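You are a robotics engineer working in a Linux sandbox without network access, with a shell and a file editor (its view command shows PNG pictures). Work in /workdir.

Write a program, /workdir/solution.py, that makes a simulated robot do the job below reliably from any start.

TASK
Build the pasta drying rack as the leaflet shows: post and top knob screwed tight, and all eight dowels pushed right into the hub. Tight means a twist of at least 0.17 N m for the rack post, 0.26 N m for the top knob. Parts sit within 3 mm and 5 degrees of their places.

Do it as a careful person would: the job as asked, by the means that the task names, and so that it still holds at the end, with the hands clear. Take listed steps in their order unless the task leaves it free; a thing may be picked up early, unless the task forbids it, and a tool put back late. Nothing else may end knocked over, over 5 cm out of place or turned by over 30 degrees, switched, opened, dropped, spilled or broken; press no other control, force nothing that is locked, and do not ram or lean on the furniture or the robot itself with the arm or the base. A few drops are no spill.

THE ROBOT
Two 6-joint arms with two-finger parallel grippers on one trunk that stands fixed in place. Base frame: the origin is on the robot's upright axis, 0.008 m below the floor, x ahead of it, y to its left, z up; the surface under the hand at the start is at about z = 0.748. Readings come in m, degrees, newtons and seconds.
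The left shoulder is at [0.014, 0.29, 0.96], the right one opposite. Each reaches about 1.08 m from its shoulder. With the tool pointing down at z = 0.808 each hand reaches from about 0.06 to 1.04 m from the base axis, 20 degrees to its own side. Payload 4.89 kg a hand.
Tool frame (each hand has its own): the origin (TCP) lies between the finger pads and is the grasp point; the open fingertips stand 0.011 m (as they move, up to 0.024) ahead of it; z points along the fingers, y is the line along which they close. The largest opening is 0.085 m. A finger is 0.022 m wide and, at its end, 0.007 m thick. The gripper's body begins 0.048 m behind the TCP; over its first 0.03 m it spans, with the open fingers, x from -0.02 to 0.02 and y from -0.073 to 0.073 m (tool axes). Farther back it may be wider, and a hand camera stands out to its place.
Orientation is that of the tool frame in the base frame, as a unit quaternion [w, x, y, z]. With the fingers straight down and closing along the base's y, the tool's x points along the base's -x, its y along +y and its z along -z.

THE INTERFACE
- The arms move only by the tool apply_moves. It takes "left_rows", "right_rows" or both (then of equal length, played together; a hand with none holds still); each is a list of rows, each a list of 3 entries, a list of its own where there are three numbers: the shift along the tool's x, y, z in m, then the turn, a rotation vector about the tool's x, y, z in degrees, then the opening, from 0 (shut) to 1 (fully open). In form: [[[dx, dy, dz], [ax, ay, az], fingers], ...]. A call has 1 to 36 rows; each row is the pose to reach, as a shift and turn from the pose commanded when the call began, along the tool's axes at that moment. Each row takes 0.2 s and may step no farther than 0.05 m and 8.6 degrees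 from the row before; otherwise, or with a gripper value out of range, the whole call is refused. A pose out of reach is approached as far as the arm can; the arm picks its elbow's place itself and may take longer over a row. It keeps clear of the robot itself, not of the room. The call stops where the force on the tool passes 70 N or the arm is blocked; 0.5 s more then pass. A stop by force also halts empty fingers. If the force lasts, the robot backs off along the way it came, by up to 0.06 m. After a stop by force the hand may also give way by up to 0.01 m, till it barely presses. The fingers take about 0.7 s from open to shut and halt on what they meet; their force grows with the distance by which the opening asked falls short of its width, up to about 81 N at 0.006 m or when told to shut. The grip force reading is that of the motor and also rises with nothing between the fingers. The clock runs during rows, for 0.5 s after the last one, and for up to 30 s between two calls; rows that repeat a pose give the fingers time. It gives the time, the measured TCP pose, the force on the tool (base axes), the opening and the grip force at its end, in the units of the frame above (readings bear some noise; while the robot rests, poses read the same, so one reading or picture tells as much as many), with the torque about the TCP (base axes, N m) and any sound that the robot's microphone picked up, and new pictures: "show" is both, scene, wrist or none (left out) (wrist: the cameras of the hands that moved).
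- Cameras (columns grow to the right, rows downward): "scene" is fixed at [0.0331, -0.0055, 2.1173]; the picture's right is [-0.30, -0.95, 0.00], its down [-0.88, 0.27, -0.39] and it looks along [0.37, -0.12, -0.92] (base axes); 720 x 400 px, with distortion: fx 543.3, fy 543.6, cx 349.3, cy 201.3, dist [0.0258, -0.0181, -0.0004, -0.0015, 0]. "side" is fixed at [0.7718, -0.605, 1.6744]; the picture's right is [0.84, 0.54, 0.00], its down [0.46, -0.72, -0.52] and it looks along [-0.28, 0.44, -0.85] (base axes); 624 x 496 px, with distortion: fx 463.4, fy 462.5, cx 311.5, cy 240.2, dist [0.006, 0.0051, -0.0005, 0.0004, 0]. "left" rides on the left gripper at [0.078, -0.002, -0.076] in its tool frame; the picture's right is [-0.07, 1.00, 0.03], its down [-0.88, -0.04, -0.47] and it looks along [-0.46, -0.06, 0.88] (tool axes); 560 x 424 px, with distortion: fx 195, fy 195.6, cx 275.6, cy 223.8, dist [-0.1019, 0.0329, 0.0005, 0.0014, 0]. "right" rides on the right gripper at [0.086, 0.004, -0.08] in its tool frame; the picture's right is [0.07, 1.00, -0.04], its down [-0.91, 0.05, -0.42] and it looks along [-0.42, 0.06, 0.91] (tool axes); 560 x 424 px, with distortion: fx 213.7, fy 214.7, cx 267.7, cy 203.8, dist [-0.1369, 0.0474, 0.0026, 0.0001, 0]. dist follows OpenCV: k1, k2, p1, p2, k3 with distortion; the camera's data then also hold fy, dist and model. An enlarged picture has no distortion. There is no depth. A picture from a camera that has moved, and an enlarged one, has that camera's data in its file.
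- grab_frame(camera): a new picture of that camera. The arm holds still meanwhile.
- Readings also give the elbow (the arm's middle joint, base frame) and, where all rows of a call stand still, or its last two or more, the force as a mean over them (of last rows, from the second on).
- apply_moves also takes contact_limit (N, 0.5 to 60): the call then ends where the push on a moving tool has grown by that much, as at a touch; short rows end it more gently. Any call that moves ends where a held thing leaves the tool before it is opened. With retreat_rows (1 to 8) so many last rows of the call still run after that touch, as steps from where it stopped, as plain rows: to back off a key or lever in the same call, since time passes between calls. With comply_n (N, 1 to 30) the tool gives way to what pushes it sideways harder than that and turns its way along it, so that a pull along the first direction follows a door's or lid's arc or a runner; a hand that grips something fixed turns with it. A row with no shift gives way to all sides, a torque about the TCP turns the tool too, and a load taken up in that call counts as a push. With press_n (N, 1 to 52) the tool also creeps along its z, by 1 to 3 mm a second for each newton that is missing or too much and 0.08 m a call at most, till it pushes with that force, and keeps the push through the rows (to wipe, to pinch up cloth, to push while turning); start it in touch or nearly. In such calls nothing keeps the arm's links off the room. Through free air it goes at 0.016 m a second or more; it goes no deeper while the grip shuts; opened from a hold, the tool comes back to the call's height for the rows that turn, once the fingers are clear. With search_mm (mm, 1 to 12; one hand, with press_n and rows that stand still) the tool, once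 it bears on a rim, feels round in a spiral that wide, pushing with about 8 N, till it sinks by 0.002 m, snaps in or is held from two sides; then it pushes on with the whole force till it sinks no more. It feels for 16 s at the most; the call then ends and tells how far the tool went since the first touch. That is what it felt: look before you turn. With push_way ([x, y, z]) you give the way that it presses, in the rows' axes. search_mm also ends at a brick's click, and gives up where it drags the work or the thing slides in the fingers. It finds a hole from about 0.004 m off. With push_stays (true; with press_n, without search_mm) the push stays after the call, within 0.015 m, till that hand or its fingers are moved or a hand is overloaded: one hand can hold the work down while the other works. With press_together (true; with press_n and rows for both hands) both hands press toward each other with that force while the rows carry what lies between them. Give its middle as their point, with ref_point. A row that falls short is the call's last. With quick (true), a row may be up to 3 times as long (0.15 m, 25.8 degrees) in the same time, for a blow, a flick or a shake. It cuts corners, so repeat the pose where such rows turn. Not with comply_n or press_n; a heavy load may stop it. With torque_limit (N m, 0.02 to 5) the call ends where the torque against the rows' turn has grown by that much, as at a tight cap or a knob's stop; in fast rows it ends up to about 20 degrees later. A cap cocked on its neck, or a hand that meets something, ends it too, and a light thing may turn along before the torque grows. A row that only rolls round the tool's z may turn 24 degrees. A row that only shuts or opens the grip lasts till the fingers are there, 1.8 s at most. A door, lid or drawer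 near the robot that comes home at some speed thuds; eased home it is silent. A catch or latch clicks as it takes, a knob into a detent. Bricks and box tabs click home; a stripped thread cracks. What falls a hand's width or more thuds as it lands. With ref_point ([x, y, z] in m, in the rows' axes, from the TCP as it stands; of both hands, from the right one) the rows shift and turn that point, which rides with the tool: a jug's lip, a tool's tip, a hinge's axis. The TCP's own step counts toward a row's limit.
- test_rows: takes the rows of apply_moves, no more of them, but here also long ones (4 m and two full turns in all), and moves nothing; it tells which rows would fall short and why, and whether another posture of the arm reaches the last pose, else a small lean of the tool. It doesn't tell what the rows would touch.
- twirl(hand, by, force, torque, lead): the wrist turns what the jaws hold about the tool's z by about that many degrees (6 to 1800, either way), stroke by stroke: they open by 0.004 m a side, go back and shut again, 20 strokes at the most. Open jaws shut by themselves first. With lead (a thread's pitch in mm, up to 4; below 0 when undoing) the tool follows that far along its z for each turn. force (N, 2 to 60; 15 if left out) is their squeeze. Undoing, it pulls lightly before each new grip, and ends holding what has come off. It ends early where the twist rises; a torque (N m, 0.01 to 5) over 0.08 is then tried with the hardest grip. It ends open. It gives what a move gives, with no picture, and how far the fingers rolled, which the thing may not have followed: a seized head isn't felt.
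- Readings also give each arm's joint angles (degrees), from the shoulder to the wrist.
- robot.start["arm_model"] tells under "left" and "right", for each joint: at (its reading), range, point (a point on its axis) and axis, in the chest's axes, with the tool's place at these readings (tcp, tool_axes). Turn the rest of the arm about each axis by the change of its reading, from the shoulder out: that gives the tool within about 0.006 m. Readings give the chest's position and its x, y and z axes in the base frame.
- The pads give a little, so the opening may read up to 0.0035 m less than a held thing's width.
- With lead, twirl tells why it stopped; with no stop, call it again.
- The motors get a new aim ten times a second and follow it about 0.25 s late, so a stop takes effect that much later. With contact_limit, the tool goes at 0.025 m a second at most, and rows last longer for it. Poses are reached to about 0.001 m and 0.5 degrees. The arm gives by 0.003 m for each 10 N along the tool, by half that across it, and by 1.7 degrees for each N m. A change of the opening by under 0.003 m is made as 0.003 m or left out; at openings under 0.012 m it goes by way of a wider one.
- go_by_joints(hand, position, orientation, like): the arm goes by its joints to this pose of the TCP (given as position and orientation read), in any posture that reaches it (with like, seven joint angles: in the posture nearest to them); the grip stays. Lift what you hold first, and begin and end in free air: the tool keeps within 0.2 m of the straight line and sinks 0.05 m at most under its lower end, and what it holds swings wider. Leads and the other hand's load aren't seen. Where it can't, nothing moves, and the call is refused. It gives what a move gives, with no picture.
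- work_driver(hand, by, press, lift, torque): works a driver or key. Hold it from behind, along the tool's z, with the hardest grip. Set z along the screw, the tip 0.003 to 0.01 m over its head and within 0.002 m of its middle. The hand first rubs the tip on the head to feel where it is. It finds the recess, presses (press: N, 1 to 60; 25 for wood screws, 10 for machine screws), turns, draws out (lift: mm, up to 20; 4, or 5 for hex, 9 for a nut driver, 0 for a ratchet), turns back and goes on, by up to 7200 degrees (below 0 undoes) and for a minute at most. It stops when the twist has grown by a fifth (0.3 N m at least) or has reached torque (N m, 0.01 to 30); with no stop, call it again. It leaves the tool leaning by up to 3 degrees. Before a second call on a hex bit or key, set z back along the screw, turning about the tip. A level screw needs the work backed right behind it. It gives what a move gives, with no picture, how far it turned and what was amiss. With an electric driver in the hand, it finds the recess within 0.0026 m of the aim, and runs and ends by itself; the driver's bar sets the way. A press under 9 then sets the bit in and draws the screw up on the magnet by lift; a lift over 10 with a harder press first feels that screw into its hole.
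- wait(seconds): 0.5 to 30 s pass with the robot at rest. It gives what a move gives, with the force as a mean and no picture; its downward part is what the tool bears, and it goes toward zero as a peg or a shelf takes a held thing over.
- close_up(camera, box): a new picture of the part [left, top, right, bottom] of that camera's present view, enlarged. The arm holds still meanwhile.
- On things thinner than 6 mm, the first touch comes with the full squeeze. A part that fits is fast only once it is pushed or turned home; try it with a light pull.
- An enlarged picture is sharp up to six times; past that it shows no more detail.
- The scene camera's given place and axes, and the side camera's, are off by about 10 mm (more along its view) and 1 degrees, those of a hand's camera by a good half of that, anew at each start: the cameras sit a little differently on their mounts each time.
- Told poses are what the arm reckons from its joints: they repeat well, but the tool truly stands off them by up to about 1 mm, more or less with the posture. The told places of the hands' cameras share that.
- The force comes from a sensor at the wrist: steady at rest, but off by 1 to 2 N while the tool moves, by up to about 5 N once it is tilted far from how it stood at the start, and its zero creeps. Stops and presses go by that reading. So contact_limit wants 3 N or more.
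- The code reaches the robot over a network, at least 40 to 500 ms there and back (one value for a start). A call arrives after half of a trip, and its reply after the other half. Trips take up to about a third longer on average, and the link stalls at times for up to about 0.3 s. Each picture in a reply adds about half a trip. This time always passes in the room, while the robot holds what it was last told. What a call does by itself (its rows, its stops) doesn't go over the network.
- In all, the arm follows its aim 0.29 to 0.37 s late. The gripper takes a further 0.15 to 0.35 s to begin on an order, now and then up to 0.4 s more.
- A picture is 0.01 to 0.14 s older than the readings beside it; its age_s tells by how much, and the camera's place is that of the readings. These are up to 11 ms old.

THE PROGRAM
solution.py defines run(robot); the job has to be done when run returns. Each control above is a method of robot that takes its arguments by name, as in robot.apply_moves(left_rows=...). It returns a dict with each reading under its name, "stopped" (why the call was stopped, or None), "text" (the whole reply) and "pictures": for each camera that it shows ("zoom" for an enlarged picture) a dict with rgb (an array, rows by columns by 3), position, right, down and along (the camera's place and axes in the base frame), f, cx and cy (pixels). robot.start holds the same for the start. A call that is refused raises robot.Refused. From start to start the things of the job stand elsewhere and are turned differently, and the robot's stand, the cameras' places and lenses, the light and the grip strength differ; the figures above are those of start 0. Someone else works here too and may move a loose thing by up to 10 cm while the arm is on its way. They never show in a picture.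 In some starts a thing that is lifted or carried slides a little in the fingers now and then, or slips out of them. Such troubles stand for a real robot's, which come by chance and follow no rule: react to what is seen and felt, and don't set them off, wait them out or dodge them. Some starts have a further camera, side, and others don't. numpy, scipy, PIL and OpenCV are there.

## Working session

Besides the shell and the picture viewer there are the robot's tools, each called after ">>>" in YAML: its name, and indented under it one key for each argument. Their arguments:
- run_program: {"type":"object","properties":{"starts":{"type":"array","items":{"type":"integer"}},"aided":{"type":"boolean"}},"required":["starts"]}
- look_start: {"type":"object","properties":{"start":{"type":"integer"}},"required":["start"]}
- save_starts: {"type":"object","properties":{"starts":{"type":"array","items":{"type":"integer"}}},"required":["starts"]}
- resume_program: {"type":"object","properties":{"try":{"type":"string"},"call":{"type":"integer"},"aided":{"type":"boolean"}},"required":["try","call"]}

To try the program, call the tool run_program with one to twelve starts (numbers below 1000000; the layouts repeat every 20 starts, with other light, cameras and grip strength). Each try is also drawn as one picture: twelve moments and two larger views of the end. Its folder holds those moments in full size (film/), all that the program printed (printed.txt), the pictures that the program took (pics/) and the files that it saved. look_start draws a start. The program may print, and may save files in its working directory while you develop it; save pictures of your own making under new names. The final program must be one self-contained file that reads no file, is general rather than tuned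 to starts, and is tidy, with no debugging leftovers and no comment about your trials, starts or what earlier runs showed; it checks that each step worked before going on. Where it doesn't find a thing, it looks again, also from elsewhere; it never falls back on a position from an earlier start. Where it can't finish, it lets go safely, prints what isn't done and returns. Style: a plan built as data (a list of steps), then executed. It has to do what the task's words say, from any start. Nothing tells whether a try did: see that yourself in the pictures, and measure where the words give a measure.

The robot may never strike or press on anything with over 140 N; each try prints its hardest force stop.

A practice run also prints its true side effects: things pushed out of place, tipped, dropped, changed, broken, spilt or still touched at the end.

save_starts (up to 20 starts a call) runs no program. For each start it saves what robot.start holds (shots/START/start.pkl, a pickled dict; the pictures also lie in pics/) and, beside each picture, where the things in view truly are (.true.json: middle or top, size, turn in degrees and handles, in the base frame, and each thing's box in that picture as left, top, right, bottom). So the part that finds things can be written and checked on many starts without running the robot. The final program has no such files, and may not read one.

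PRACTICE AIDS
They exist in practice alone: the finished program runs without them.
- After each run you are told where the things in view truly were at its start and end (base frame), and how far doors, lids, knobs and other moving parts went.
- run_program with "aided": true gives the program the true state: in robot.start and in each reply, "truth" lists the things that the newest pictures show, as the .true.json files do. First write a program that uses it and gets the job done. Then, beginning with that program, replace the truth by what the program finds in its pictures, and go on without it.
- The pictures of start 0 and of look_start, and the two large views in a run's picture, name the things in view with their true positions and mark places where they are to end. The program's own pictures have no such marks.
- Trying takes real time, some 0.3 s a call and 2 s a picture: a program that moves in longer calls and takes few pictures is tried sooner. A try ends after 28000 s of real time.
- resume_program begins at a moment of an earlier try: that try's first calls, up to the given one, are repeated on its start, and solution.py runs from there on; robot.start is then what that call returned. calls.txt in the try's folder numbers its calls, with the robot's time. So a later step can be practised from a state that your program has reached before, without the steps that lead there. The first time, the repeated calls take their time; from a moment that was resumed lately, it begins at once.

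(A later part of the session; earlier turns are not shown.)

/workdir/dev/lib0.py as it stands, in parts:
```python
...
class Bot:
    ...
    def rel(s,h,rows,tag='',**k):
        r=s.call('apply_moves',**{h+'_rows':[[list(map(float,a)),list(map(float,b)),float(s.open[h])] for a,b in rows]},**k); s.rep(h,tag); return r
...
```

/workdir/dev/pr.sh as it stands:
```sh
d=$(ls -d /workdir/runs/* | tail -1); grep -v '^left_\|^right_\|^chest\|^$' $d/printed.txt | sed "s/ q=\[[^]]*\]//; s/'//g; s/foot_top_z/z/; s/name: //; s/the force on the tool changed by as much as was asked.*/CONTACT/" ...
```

```bash
cd /workdir; sh dev/pr.sh 600
```

```text
[0.6597, -0.1961, 1.0856] [-2.0, 3.2, 2.5]
[(89.0, -0.22), (92.0, -0.2), (95.0, -0.2), (99.0, -0.16), (101.0, -0.14), (104.0, -0.11), (107.0, -0.1), (110.0, -0.05), (114.0, -0.04), (116.0, -0.02), (120.0, -0.02), (123.0, -0.01), (126.0, 0.02), (128.0, -0.02), (132.0, 0.01), (135.0, -0.02), (137.0, 0.0), (141.0, -0.03), (143.0, -0.03), (146.0, 0.0), (149.0, -0.01), (153.0, -0.02)]
(1.072, 1.053, 1.09) 153.0
(1.072, 1.054, 1.09) 198.0 [-2.9, 2.6, 1.8]
(1.072, 1.054, 1.091) 223.0 [-3.4, 3.1, 2.1]
(1.073, 1.054, 1.091) 348.0 [-2.3, 2.7, 4.5]
```

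>>> save_starts:
  starts: [20,21,22,23,24,25,26,27,28,29,30,31,32,33,34,35,36,37,38,39]

```text
shots/20: start.pkl, pics/000_scene.true.json, pics/000_right.true.json, pics/000_left.true.json, pics/000_side.true.json
shots/21: start.pkl, pics/000_scene.true.json, pics/000_right.true.json, pics/000_left.true.json, pics/000_side.true.json
shots/22: start.pkl, pics/000_scene.true.json, pics/000_right.true.json, pics/000_left.true.json, pics/000_side.true.json
shots/23: start.pkl, pics/000_scene.true.json, pics/000_right.true.json, pics/000_left.true.json, pics/000_side.true.json
shots/24: start.pkl, pics/000_scene.true.json, pics/000_right.true.json, pics/000_left.true.json, pics/000_side.true.json
shots/25: start.pkl, pics/000_scene.true.json, pics/000_right.true.json, pics/000_left.true.json, pics/000_side.true.json
shots/26: start.pkl, pics/000_scene.true.json, pics/000_right.true.json, pics/000_left.true.json, pics/000_side.true.json
shots/27: start.pkl, pics/000_scene.true.json, pics/000_right.true.json, pics/000_left.true.json, pics/000_side.true.json
shots/28: start.pkl, pics/000_scene.true.json, pics/000_right.true.json, pics/000_left.true.json, pics/000_side.true.json
shots/29: start.pkl, pics/000_scene.true.json, pics/000_right.true.json, pics/000_left.true.json, pics/000_side.true.json
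shots/30: start.pkl, pics/000_scene.true.json, pics/000_right.true.json, pics/000_left.true.json, pics/000_side.true.json
shots/31: start.pkl, pics/000_scene.true.json, pics/000_right.true.json, pics/000_left.true.json, pics/000_side.true.json
shots/32: start.pkl, pics/000_scene.true.json, pics/000_right.true.json, pics/000_left.true.json, pics/000_side.true.json
shots/33: start.pkl, pics/000_scene.true.json, pics/000_right.true.json, pics/000_left.true.json, pics/000_side.true.json
shots/34: start.pkl, pics/000_scene.true.json, pics/000_right.true.json, pics/000_left.true.json, pics/000_side.true.json
shots/35: start.pkl, pics/000_scene.true.json, pics/000_right.true.json, pics/000_left.true.json, pics/000_side.true.json
shots/36: start.pkl, pics/000_scene.true.json, pics/000_right.true.json, pics/000_left.true.json, pics/000_side.true.json
shots/37: start.pkl, pics/000_scene.true.json, pics/000_right.true.json, pics/000_left.true.json, pics/000_side.true.json
shots/38: start.pkl, pics/000_scene.true.json, pics/000_right.true.json, pics/000_left.true.json, pics/000_side.true.json
shots/39: start.pkl, pics/000_scene.true.json, pics/000_right.true.json, pics/000_left.true.json, pics/000_side.true.json
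```

>>> save_starts:
  starts: [40,41,42,43,44,45,46,47,48,49,50,51,52,53,54,55,56,57,58,59]

```text
shots/40: start.pkl, pics/000_scene.true.json, pics/000_right.true.json, pics/000_left.true.json, pics/000_side.true.json
shots/41: start.pkl, pics/000_scene.true.json, pics/000_right.true.json, pics/000_left.true.json, pics/000_side.true.json
shots/42: start.pkl, pics/000_scene.true.json, pics/000_right.true.json, pics/000_left.true.json, pics/000_side.true.json
shots/43: start.pkl, pics/000_scene.true.json, pics/000_right.true.json, pics/000_left.true.json, pics/000_side.true.json
shots/44: start.pkl, pics/000_scene.true.json, pics/000_right.true.json, pics/000_left.true.json, pics/000_side.true.json
shots/45: start.pkl, pics/000_scene.true.json, pics/000_right.true.json, pics/000_left.true.json, pics/000_side.true.json
shots/46: start.pkl, pics/000_scene.true.json, pics/000_right.true.json, pics/000_left.true.json, pics/000_side.true.json
shots/47: start.pkl, pics/000_scene.true.json, pics/000_right.true.json, pics/000_left.true.json, pics/000_side.true.json
shots/48: start.pkl, pics/000_scene.true.json, pics/000_right.true.json, pics/000_left.true.json, pics/000_side.true.json
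shots/49: start.pkl, pics/000_scene.true.json, pics/000_right.true.json, pics/000_left.true.json, pics/000_side.true.json
shots/50: start.pkl, pics/000_scene.true.json, pics/000_right.true.json, pics/000_left.true.json, pics/000_side.true.json
shots/51: start.pkl, pics/000_scene.true.json, pics/000_right.true.json, pics/000_left.true.json, pics/000_side.true.json
shots/52: start.pkl, pics/000_scene.true.json, pics/000_right.true.json, pics/000_left.true.json, pics/000_side.true.json
shots/53: start.pkl, pics/000_scene.true.json, pics/000_right.true.json, pics/000_left.true.json, pics/000_side.true.json
shots/54: start.pkl, pics/000_scene.true.json, pics/000_right.true.json, pics/000_left.true.json, pics/000_side.true.json
shots/55: start.pkl, pics/000_scene.true.json, pics/000_right.true.json, pics/000_left.true.json, pics/000_side.true.json
shots/56: start.pkl, pics/000_scene.true.json, pics/000_right.true.json, pics/000_left.true.json, pics/000_side.true.json
shots/57: start.pkl, pics/000_scene.true.json, pics/000_right.true.json, pics/000_left.true.json, pics/000_side.true.json
shots/58: start.pkl, pics/000_scene.true.json, pics/000_right.true.json, pics/000_left.true.json, pics/000_side.true.json
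shots/59: start.pkl, pics/000_scene.true.json, pics/000_right.true.json, pics/000_left.true.json, pics/000_side.true.json
```

```bash
cd /workdir && cat > dev/stats.py <<'E'
import pickle, numpy as np, json, glob
np.set_printoptions(precision=3,suppress=True,linewidth=200)
def things(s):
    o={}
    for f in glob.glob(f'shots/{s}/pics/*.true.json'):
        for t in json.load(open(f))['things']: o[(t['name'],tuple(t['centre']))]=t
    return list(o.values())
if __name__=='__main__':
    parts=('marble foot','rack hub','top knob','rack post','drying dowel'); near={}; S=[]; tilts=set(); noside=0; rel={}
    for s in range(60):
        T=things(s); d=pickle.load(open(f'shots/{s}/start.pkl','rb')); g=lambda n:[t for t in T if t['name']==n]
        f=g('marble foot')[0]; S.append([g('rack post')[0]['size'][2]/0.269,f['foot_top_z'][0],d['pictures']['left']['f'],d['pictures']['right']['f'],*(d['pictures']['left']['position']-d['left_position']),*d['chest position']])
        noside+='side' not in d['pictures']
        if s%20 in(0,13): print(s,[(t['name'][:9],t['centre'][:2],t['yaw']) for t in T if t['name']!='drying dowel'],f['size'])
        for t in T:
            tilts.add((t['name'],t['tilt']))
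            rel.setdefault(t['name'],[]).append(np.subtract(t['centre'],f['centre'])[:2])
            if t['name'] not in parts and 'cradle' not in t['name'] and t['name']!='leaflet':
                for p in T:
                    if p['name'] in parts: near.setdefault(p['name'],[]).append((round(float(np.linalg.norm(np.subtract(t['centre'],p['centre'])[:2])),3),t['name'][:6],s))
    S=np.array(S); print(S.min(0),S.max(0),noside); print(tilts)
    for k,v in near.items(): print(k,sorted(v)[:5])
    for k in ('rack hub','top knob','rack post','drying dowel','leaflet'): print(k,np.min(rel[k],0),np.max(rel[k],0),np.linalg.norm(rel[k],axis=1).min())
E
python3 dev/stats.py
```

```text
0 [('marble fo', [0.659, -0.197], 9.0), ('rack hub', [0.574, -0.019], -90.0), ('rack post', [0.455, -0.06], 18.0), ('top knob', [0.634, -0.382], 11.0), ('dowel cra', [0.462, -0.46], -71.0), ('dowel cra', [0.609, 0.211], -134.0), ('tumbler', [0.577, -0.676], 122.0), ('balsamic ', [0.73, -0.597], 98.0)] [0.184, 0.184, 0.035]
13 [('marble fo', [0.865, -0.033], -83.0), ('rack hub', [0.875, 0.174], -111.0), ('rack post', [0.695, -0.002], -168.0), ('top knob', [0.941, -0.131], 115.0), ('dowel cra', [0.863, -0.303], -69.0), ('dowel cra', [0.785, 0.331], -86.0), ('post crad', [0.688, 0.022], 12.0)] [0.178, 0.178, 0.034]
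20 [('marble fo', [0.659, -0.197], 9.0), ('rack hub', [0.574, -0.019], -90.0), ('rack post', [0.455, -0.06], 18.0), ('top knob', [0.634, -0.382], 11.0), ('dowel cra', [0.462, -0.46], -71.0), ('post crad', [0.448, -0.034], 18.0), ('dowel cra', [0.609, 0.211], -134.0), ('tumbler', [0.577, -0.676], 122.0)] [0.184, 0.184, 0.035]
33 [('marble fo', [0.865, -0.033], -83.0), ('rack hub', [0.875, 0.174], -111.0), ('rack post', [0.695, -0.002], -168.0), ('top knob', [0.941, -0.131], 115.0), ('dowel cra', [0.785, 0.331], -86.0), ('post crad', [0.688, 0.022], 12.0)] [0.178, 0.178, 0.034]
40 [('marble fo', [0.659, -0.197], 9.0), ('rack hub', [0.574, -0.019], -90.0), ('rack post', [0.455, -0.06], 18.0), ('top knob', [0.634, -0.382], 11.0), ('dowel cra', [0.462, -0.46], -71.0), ('dowel cra', [0.609, 0.211], -134.0), ('leaflet', [0.901, 0.043], -98.0), ('post crad', [0.448, -0.034], 18.0)] [0.184, 0.184, 0.035]
53 [('marble fo', [0.865, -0.033], -83.0), ('rack hub', [0.875, 0.174], -111.0), ('rack post', [0.695, -0.002], -168.0), ('top knob', [0.941, -0.131], 115.0), ('dowel cra', [0.863, -0.303], -69.0), ('post crad', [0.688, 0.022], 12.0), ('dowel cra', [0.785, 0.331], -86.0)] [0.178, 0.178, 0.034]
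[  0.933   0.732 159.6   149.2    -0.09   -0.006   0.072  -0.     -0.      0.96 ] [  1.082   0.748 248.9   284.6    -0.075   0.007   0.08    0.      0.      0.96 ] 0
{('tumbler', 0), ('balsamic bottle', 0), ('post cradle', 0), ('leaflet', 0), ('spray bottle', 0), ('pink salt rock', 0), ('chilli oil bottle', 0), ('drying dowel', 90), ('marble foot', 0), ('dowel cradle', 0), ('rack post', 90), ('top knob', 0), ('rack hub', 0)}
marble foot [(0.209, 'balsam', 25), (0.235, 'balsam', 17), (0.235, 'balsam', 37), (0.235, 'balsam', 57), (0.242, 'chilli', 6)]
rack hub [(0.163, 'spray ', 12), (0.163, 'spray ', 32), (0.163, 'spray ', 52), (0.279, 'chilli', 6), (0.279, 'chilli', 26)]
drying dowel [(0.172, 'chilli', 5), (0.172, 'chilli', 25), (0.172, 'chilli', 45), (0.176, 'tumble', 0), (0.176, 'tumble', 20)]
rack post [(0.238, 'tumble', 10), (0.238, 'tumble', 30), (0.238, 'tumble', 50), (0.244, 'balsam', 17), (0.244, 'balsam', 37)]
top knob [(0.139, 'balsam', 17), (0.139, 'balsam', 37), (0.139, 'balsam', 57), (0.16, 'chilli', 14), (0.16, 'chilli', 34)]
rack hub [-0.16   0.107] [0.085 0.237] 0.1595399636454766
top knob [-0.141 -0.227] [ 0.181 -0.049] 0.12401612798341995
rack post [-0.268 -0.096] [-0.138  0.137] 0.14101418368376986
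drying dowel [-0.296 -0.395] [0.153 0.467] 0.18498108011361594
leaflet [0.183 0.114] [0.268 0.391] 0.27658633371878666
```

```bash
cd /workdir && ls && ls dev runs viz | head -120 && cat dev/lib0.py dev/kin0.py dev/stats.py dev/tile.py dev/pr.sh
```

```text
dev
pics
runs
shots
solution.py
start0
viz
dev:
e1.py
e10.py
e2.py
e3.py
e4.py
e5.py
e6.py
e7.py
e8.py
e9.py
kin0.py
lib0.py
mont.py
pr.sh
stats.py
tile.py

runs:
002_start1
003_start9
004_start0
005_start0
006_start0
007_start0
008_start0
009_start0
010_start0
011_start0
012_start0
013_start0
014_start0
015_start0

viz:
scenes0.png
scenes1.png
scenes2.png
scenes3.png
t.png
t2.png
import numpy as np, cv2, pickle, time
from PIL import Image
from scipy.spatial.transform import Rotation as Rot
np.set_printoptions(precision=4,suppress=True,linewidth=160)
Z=np.array([0,0,1.])
def unit(v): v=np.asarray(v,float); return v/np.linalg.norm(v)
def q2R(q): return Rot.from_quat([q[1],q[2],q[3],q[0]]).as_matrix()
def R2q(R): x,y,z,w=Rot.from_matrix(R).as_quat(); return [float(w),float(x),float(y),float(z)]
def rot(axis,deg): return Rot.from_rotvec(unit(axis)*np.radians(deg)).as_matrix()
def frame(z,x):
    z=unit(z); x=unit(np.asarray(x,float)-z*np.dot(x,z)); return np.column_stack([x,np.cross(z,x),z])
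def hd(deg): a=np.radians(deg); return np.array([np.cos(a),np.sin(a),0])
def down(yaw,tilt=0):
    # camera on side -hd(yaw); fingers lean toward hd(yaw) by tilt
    t=np.radians(tilt); h=hd(yaw)
    return frame(-Z*np.cos(t)+h*np.sin(t), -h*np.cos(t)-Z*np.sin(t))
class Bot:
    def __init__(s,robot):
        s.r=robot; s.last=robot.start; s.n=0
        s.open={h:min(1,robot.start[h+'_grip_width']/0.085) for h in('left','right')}
        s.truth=robot.start.get('truth')
    def pose(s,h): return np.array(s.last[h+'_position']),q2R(s.last[h+'_orientation'])
    def call(s,name,quiet=False,**k):
        r=getattr(s.r,name)(**k); s.n+=1
        if 'left_position' in r: s.last=r
        if r.get('truth'): s.truth=r['truth']
        return r
    def rep(s,h,tag=''):
        r=s.last
        extra=[l for l in r['text'].split('\n') if not l.startswith(('left_','right_','chest','clock','left joints','right joints','stopped in'))]
        print(f"[{s.n}] t={r['clock']} {tag} {h} p={r[h+'_position']} F={r[h+'_ft_force']} T={r[h+'_ft_torque']} w={r[h+'_grip_width']} gf={r[h+'_gripper_force']} q={r[h+'_joint angles']} {(r['stopped'] or '')[:150]} {extra or ''}")
    def rows(s,h,wps,step=0.04,astep=8,g=None):
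        p0,R0=s.pose(h); out=[]; pa,Ra=p0,R0
        if g is not None: s.open[h]=g
        for p,R in wps:
            p=np.array(p,float); R=Ra if R is None else R
            rv=Rot.from_matrix(Ra.T@R).as_rotvec()
            n=max(1,int(np.ceil(max(np.linalg.norm(p-pa)/step,np.degrees(np.linalg.norm(rv))/astep))))
            for i in range(1,n+1):
                pi=pa+(p-pa)*i/n; Ri=Ra@Rot.from_rotvec(rv*i/n).as_matrix()
                out.append((pi,Ri))
            pa,Ra=p,R
        return out
    def torows(s,h,poses):
        p0,R0=s.pose(h)
        return [[(R0.T@(p-p0)).tolist(),np.degrees(Rot.from_matrix(R0.T@R).as_rotvec()).tolist(),float(s.open[h])] for p,R in poses]
    def move(s,h,*wps,step=0.04,astep=8,g=None,hold=0,tag='',**k):
        poses=s.rows(h,wps,step,astep,g); poses+=[poses[-1]]*hold
        while poses:
            r=s.call('apply_moves',**{h+'_rows':s.torows(h,poses[:36])},**k); poses=poses[36:]
            if r['stopped']: break
        s.rep(h,tag+' err=%s'%(np.round((s.pose(h)[0]-np.array(wps[-1][0]))*1000,1)))
        return r
    def rel(s,h,rows,tag='',**k):
        r=s.call('apply_moves',**{h+'_rows':[[list(map(float,a)),list(map(float,b)),float(s.open[h])] for a,b in rows]},**k); s.rep(h,tag); return r
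    def still(s,h,n=1,**k): return s.rel(h,[([0,0,0],[0,0,0])]*n,**k)
    def grip(s,h,g,n=1):
        s.open[h]=g; return s.still(h,n,tag='grip')
    def joints(s,h,p,R,like=None):
        k=dict(hand=h,position=list(map(float,p)),orientation=R2q(R))
        if like is not None: k['like']=list(map(float,like))
        r=s.call('go_by_joints',**k); s.rep(h,'joints'); return r
    def thing(s,name): return [t for t in s.truth if t['name']==name]
    def frame(s,cam,name=None):
        p=s.call('grab_frame',camera=cam)['pictures'][cam]
        if name: save(p,name)
        return p
    def zoom(s,cam,pt,k,name=None,pic=None):
        pic=pic or s.frame(cam)
        u,v=project(pic,np.array([pt]))[0]; H,W=pic['rgb'].shape[:2]
        w,hh=W/k/2,H/k/2
        u=np.clip(u,w,W-w); v=np.clip(v,hh,H-hh)
        p=s.call('close_up',camera=cam,box=[float(u-w),float(v-hh),float(u+w),float(v+hh)])['pictures']['zoom']
        if name: save(p,name)
        return p
def save(p,name):
    Image.fromarray(p['rgb']).save(name+'.png'); pickle.dump(p,open(name+'.pkl','wb'))
def project(c,P):
    d=np.asarray(P,float)-c['position']; z=d@c['along']; x=d@c['right']/z; y=d@c['down']/z
    if c.get('dist') is not None:
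        k1,k2,p1,p2,k3=c['dist']; r=x*x+y*y; g=1+r*(k1+r*(k2+r*k3))
        x,y=x*g+2*p1*x*y+p2*(r+2*x*x),y*g+p1*(r+2*y*y)+2*p2*x*y
    return np.stack([c['cx']+c['f']*x,c['cy']+c.get('fy',c['f'])*y],-1)
def ik(h,p,R,flip=1):
    M=np.diag([1,-1. if h=='left' else 1,1]); p=M@p; x=M@R[:,0]; z=M@R[:,2]
    W=p-0.242*z-np.array([0.06,-0.42,0.96]); rho=np.hypot(*W[:2])
    q1=np.arctan2(W[1],W[0])-np.arcsin(0.134/rho)
    u=np.array([np.cos(q1),np.sin(q1),0]); n=np.cross(Z,u)
    q6=flip*np.arccos(z@n); d=(z-n*np.cos(q6))/np.sin(q6); th=np.arctan2(-d@u,-d[2]); w=u*np.cos(th)-Z*np.sin(th)
    a,b=(W-0.1*w)@u,(W-0.1*w)[2]; c=(a*a+b*b-0.425**2-0.392**2)/(2*0.425*0.392)
    if abs(c)>1: return None
    q4=np.arccos(c); q2=np.arctan2(a,b)-np.arctan2(0.392*np.sin(q4),0.425+0.392*c)
    q5=(q2+q4-th+np.radians(76))%(2*np.pi)-np.radians(76); q7=np.arctan2(np.cross(-w,x)@z,-w@x)
    return np.degrees([q1,q2,0,q4,q5,q6,q7])
def show(b,*names):
    b.frame('side')
    for t in b.truth:
        if t['name'] in names: print('   ',{k:v for k,v in t.items() if k not in('box','size')})
def J(b,h,p,R): 
    p=np.array(p,float); return b.joints(h,p,R,like=ik(h,p,R))
import pickle, numpy as np, json, glob
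np.set_printoptions(precision=3,suppress=True,linewidth=200)
def things(s):
    o={}
    for f in glob.glob(f'shots/{s}/pics/*.true.json'):
        for t in json.load(open(f))['things']: o[(t['name'],tuple(t['centre']))]=t
    return list(o.values())
if __name__=='__main__':
    parts=('marble foot','rack hub','top knob','rack post','drying dowel'); near={}; S=[]; tilts=set(); noside=0; rel={}
    for s in range(60):
        T=things(s); d=pickle.load(open(f'shots/{s}/start.pkl','rb')); g=lambda n:[t for t in T if t['name']==n]
        f=g('marble foot')[0]; S.append([g('rack post')[0]['size'][2]/0.269,f['foot_top_z'][0],d['pictures']['left']['f'],d['pictures']['right']['f'],*(d['pictures']['left']['position']-d['left_position']),*d['chest position']])
        noside+='side' not in d['pictures']
        if s%20 in(0,13): print(s,[(t['name'][:9],t['centre'][:2],t['yaw']) for t in T if t['name']!='drying dowel'],f['size'])
        for t in T:
            tilts.add((t['name'],t['tilt']))
            rel.setdefault(t['name'],[]).append(np.subtract(t['centre'],f['centre'])[:2])
            if t['name'] not in parts and 'cradle' not in t['name'] and t['name']!='leaflet':
                for p in T:
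                    if p['name'] in parts: near.setdefault(p['name'],[]).append((round(float(np.linalg.norm(np.subtract(t['centre'],p['centre'])[:2])),3),t['name'][:6],s))
    S=np.array(S); print(S.min(0),S.max(0),noside); print(tilts)
    for k,v in near.items(): print(k,sorted(v)[:5])
    for k in ('rack hub','top knob','rack post','drying dowel','leaflet'): print(k,np.min(rel[k],0),np.max(rel[k],0),np.linalg.norm(rel[k],axis=1).min())
import sys, numpy as np, cv2
from PIL import Image
# usage: tile.py out cols scale files...
out,cols,scale=sys.argv[1],int(sys.argv[2]),float(sys.argv[3])
ims=[]
for f in sys.argv[4:]:
    im=np.array(Image.open(f).convert('RGB'))
    im=cv2.resize(im,None,fx=scale,fy=scale,interpolation=cv2.INTER_AREA if scale<1 else cv2.INTER_CUBIC)
    cv2.putText(im,f.split('/')[-1][:-4],(3,14),0,0.45,(255,255,0),1)
    ims.append(im)
H=max(i.shape[0] for i in ims);W=max(i.shape[1] for i in ims)
rows=(len(ims)+cols-1)//cols
o=np.zeros((rows*H,cols*W,3),np.uint8)
for k,i in enumerate(ims):
    o[k//cols*H:k//cols*H+i.shape[0],k%cols*W:k%cols*W+i.shape[1]]=i
Image.fromarray(o).save(out)
d=$(ls -d /workdir/runs/* | tail -1); grep -v '^left_\|^right_\|^chest\|^$' $d/printed.txt | sed "s/ q=\[[^]]*\]//; s/'//g; s/foot_top_z/z/; s/name: //; s/the force on the tool changed by as much as was asked.*/CONTACT/" | cut -c1-${1:-260}
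```

View /workdir/start0/pics/000_scene.png

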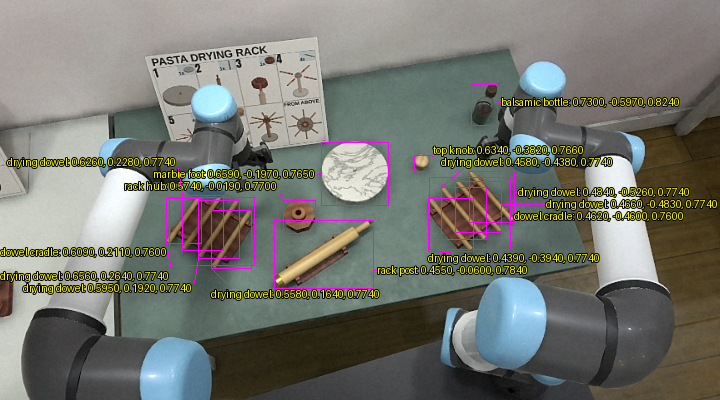

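View /workdir/start0/pics/000_side.png

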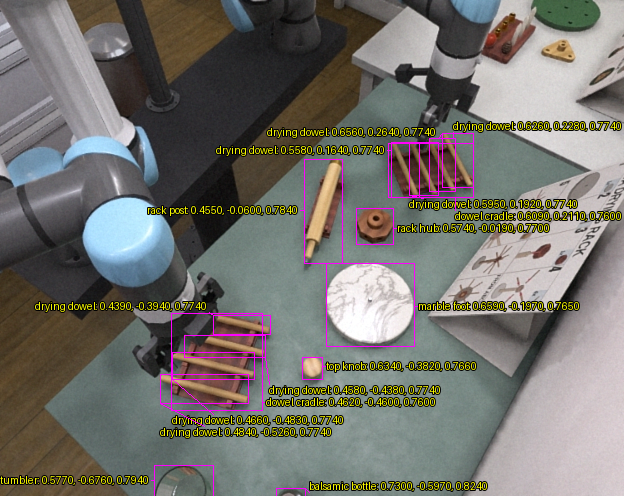

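```bash
cd /workdir && ls runs/004_start0 runs/005_start0 runs/007_start0 runs/008_start0 runs/009_start0 | tr '\n' ' '; python3 dev/tile.py viz/t.png 4 0.7 runs/005_start0/P*.png runs/007_start0/H*.png runs/008_start0/D*.png runs/009_start0/K*.png; python3 - <<'E'
import pickle
d=pickle.load(open('shots/0/start.pkl','rb'))
print(d['arm_model'])
E
```

```text
runs/004_start0: L0.pkl L0.png L1.pkl L1.png R1.pkl R1.png S1.pkl S1.png S2.pkl S2.png calls.txt film film.png foot1.pkl foot1.png foot2.pkl foot2.png grip1.pkl grip1.png grip2.pkl grip2.png hub1.pkl hub1.png knob1.pkl knob1.png knob2.pkl knob2.png leaf0.pkl leaf0.png leaf1.pkl leaf1.png leaf2.pkl leaf2.png leaf3.pkl leaf3.png pics postend.pkl postend.png printed.txt solution.py  runs/005_start0: P0.pkl P0.png P1.pkl P1.png P2.pkl P2.png P3.pkl P3.png P4.pkl P4.png calls.txt film film.png pics printed.txt solution.py  runs/007_start0: H0.pkl H0.png H1.pkl H1.png H2.pkl H2.png H3.pkl H3.png H4.pkl H4.png H5.pkl H5.png calls.txt film film.png pics printed.txt solution.py  runs/008_start0: D0.pkl D0.png D1.pkl D1.png D2.pkl D2.png D3.pkl D3.png D4.pkl D4.png D5.pkl D5.png calls.txt film film.png pics printed.txt solution.py  runs/009_start0: K0.pkl K0.png K1.pkl K1.png K2.pkl K2.png calls.txt film film.png pics printed.txt solution.py {'left': {'at': [19.41, 21.79, 0.0, 84.04, 105.84, 90.01, 19.41], 'range': [[-170.0, 170.0], [-95.0, 112.0], [0.0, 0.0], [2.0, 164.0], [-66.0, 273.0], [-170.0, 170.0], [-175.0, 175.0]], 'point': [[0.06, 0.42, 0.0], [0.0142, 0.2898, 0.0], [0.0142, 0.2898, 0.0], [0.2065, 0.361, 0.3946], [0.5622, 0.2357, 0.2877], [0.52, 0.1159, 0.2877], [0.6143, 0.0827, 0.1877]], 'axis': [[0.0, 0.0, -1.0], [0.3323, 0.9432, 0.0], [0.0, 0.0, 0.0], [0.3323, 0.9432, 0.0], [-0.3323, -0.9432, 0.0], [0.9432, -0.3323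, 0.0001], [-0.0002, -0.0002, 1.0]], 'slides': [False, False, False, False, False, False, False], 'tcp': [0.6143, 0.0827, 0.0457], 'tool_axes': [[-1.0, 0.0, -0.0002], [0.0, 1.0, 0.0002], [0.0002, 0.0002, -1.0]]}, 'right': {'at': [-28.06, -6.34, 0.0, 116.12, 109.76, 89.95, -28.08], 'range': [[-170.0, 170.0], [-95.0, 112.0], [0.0, 0.0], [2.0, 164.0], [-66.0, 273.0], [-170.0, 170.0], [-175.0, 175.0]], 'point': [[0.06, -0.42, 0.0], [0.1249, -0.2982, 0.0], [0.1249, -0.2982, 0.0], [0.0219, -0.3918, 0.4224], [0.3474, -0.5653, 0.2898], [0.4071, -0.4532, 0.2898], [0.4954, -0.5001, 0.1897]], 'axis': [[0.0, 0.0, 1.0], [0.4704, 0.8825, 0.0], [0.0, 0.0, 0.0], [0.4704, 0.8825, 0.0], [-0.4704, -0.8825, 0.0], [-0.8825, 0.4704, 0.0003], [0.0001, 0.0008, -1.0]], 'slides': [False, False, False, False, False, False, False], 'tcp': [0.4954, -0.5, 0.0477], 'tool_axes': [[-1.0, -0.0003, -0.0001], [-0.0003, 1.0, 0.0008], [0.0001, 0.0008, -1.0]]}}
```

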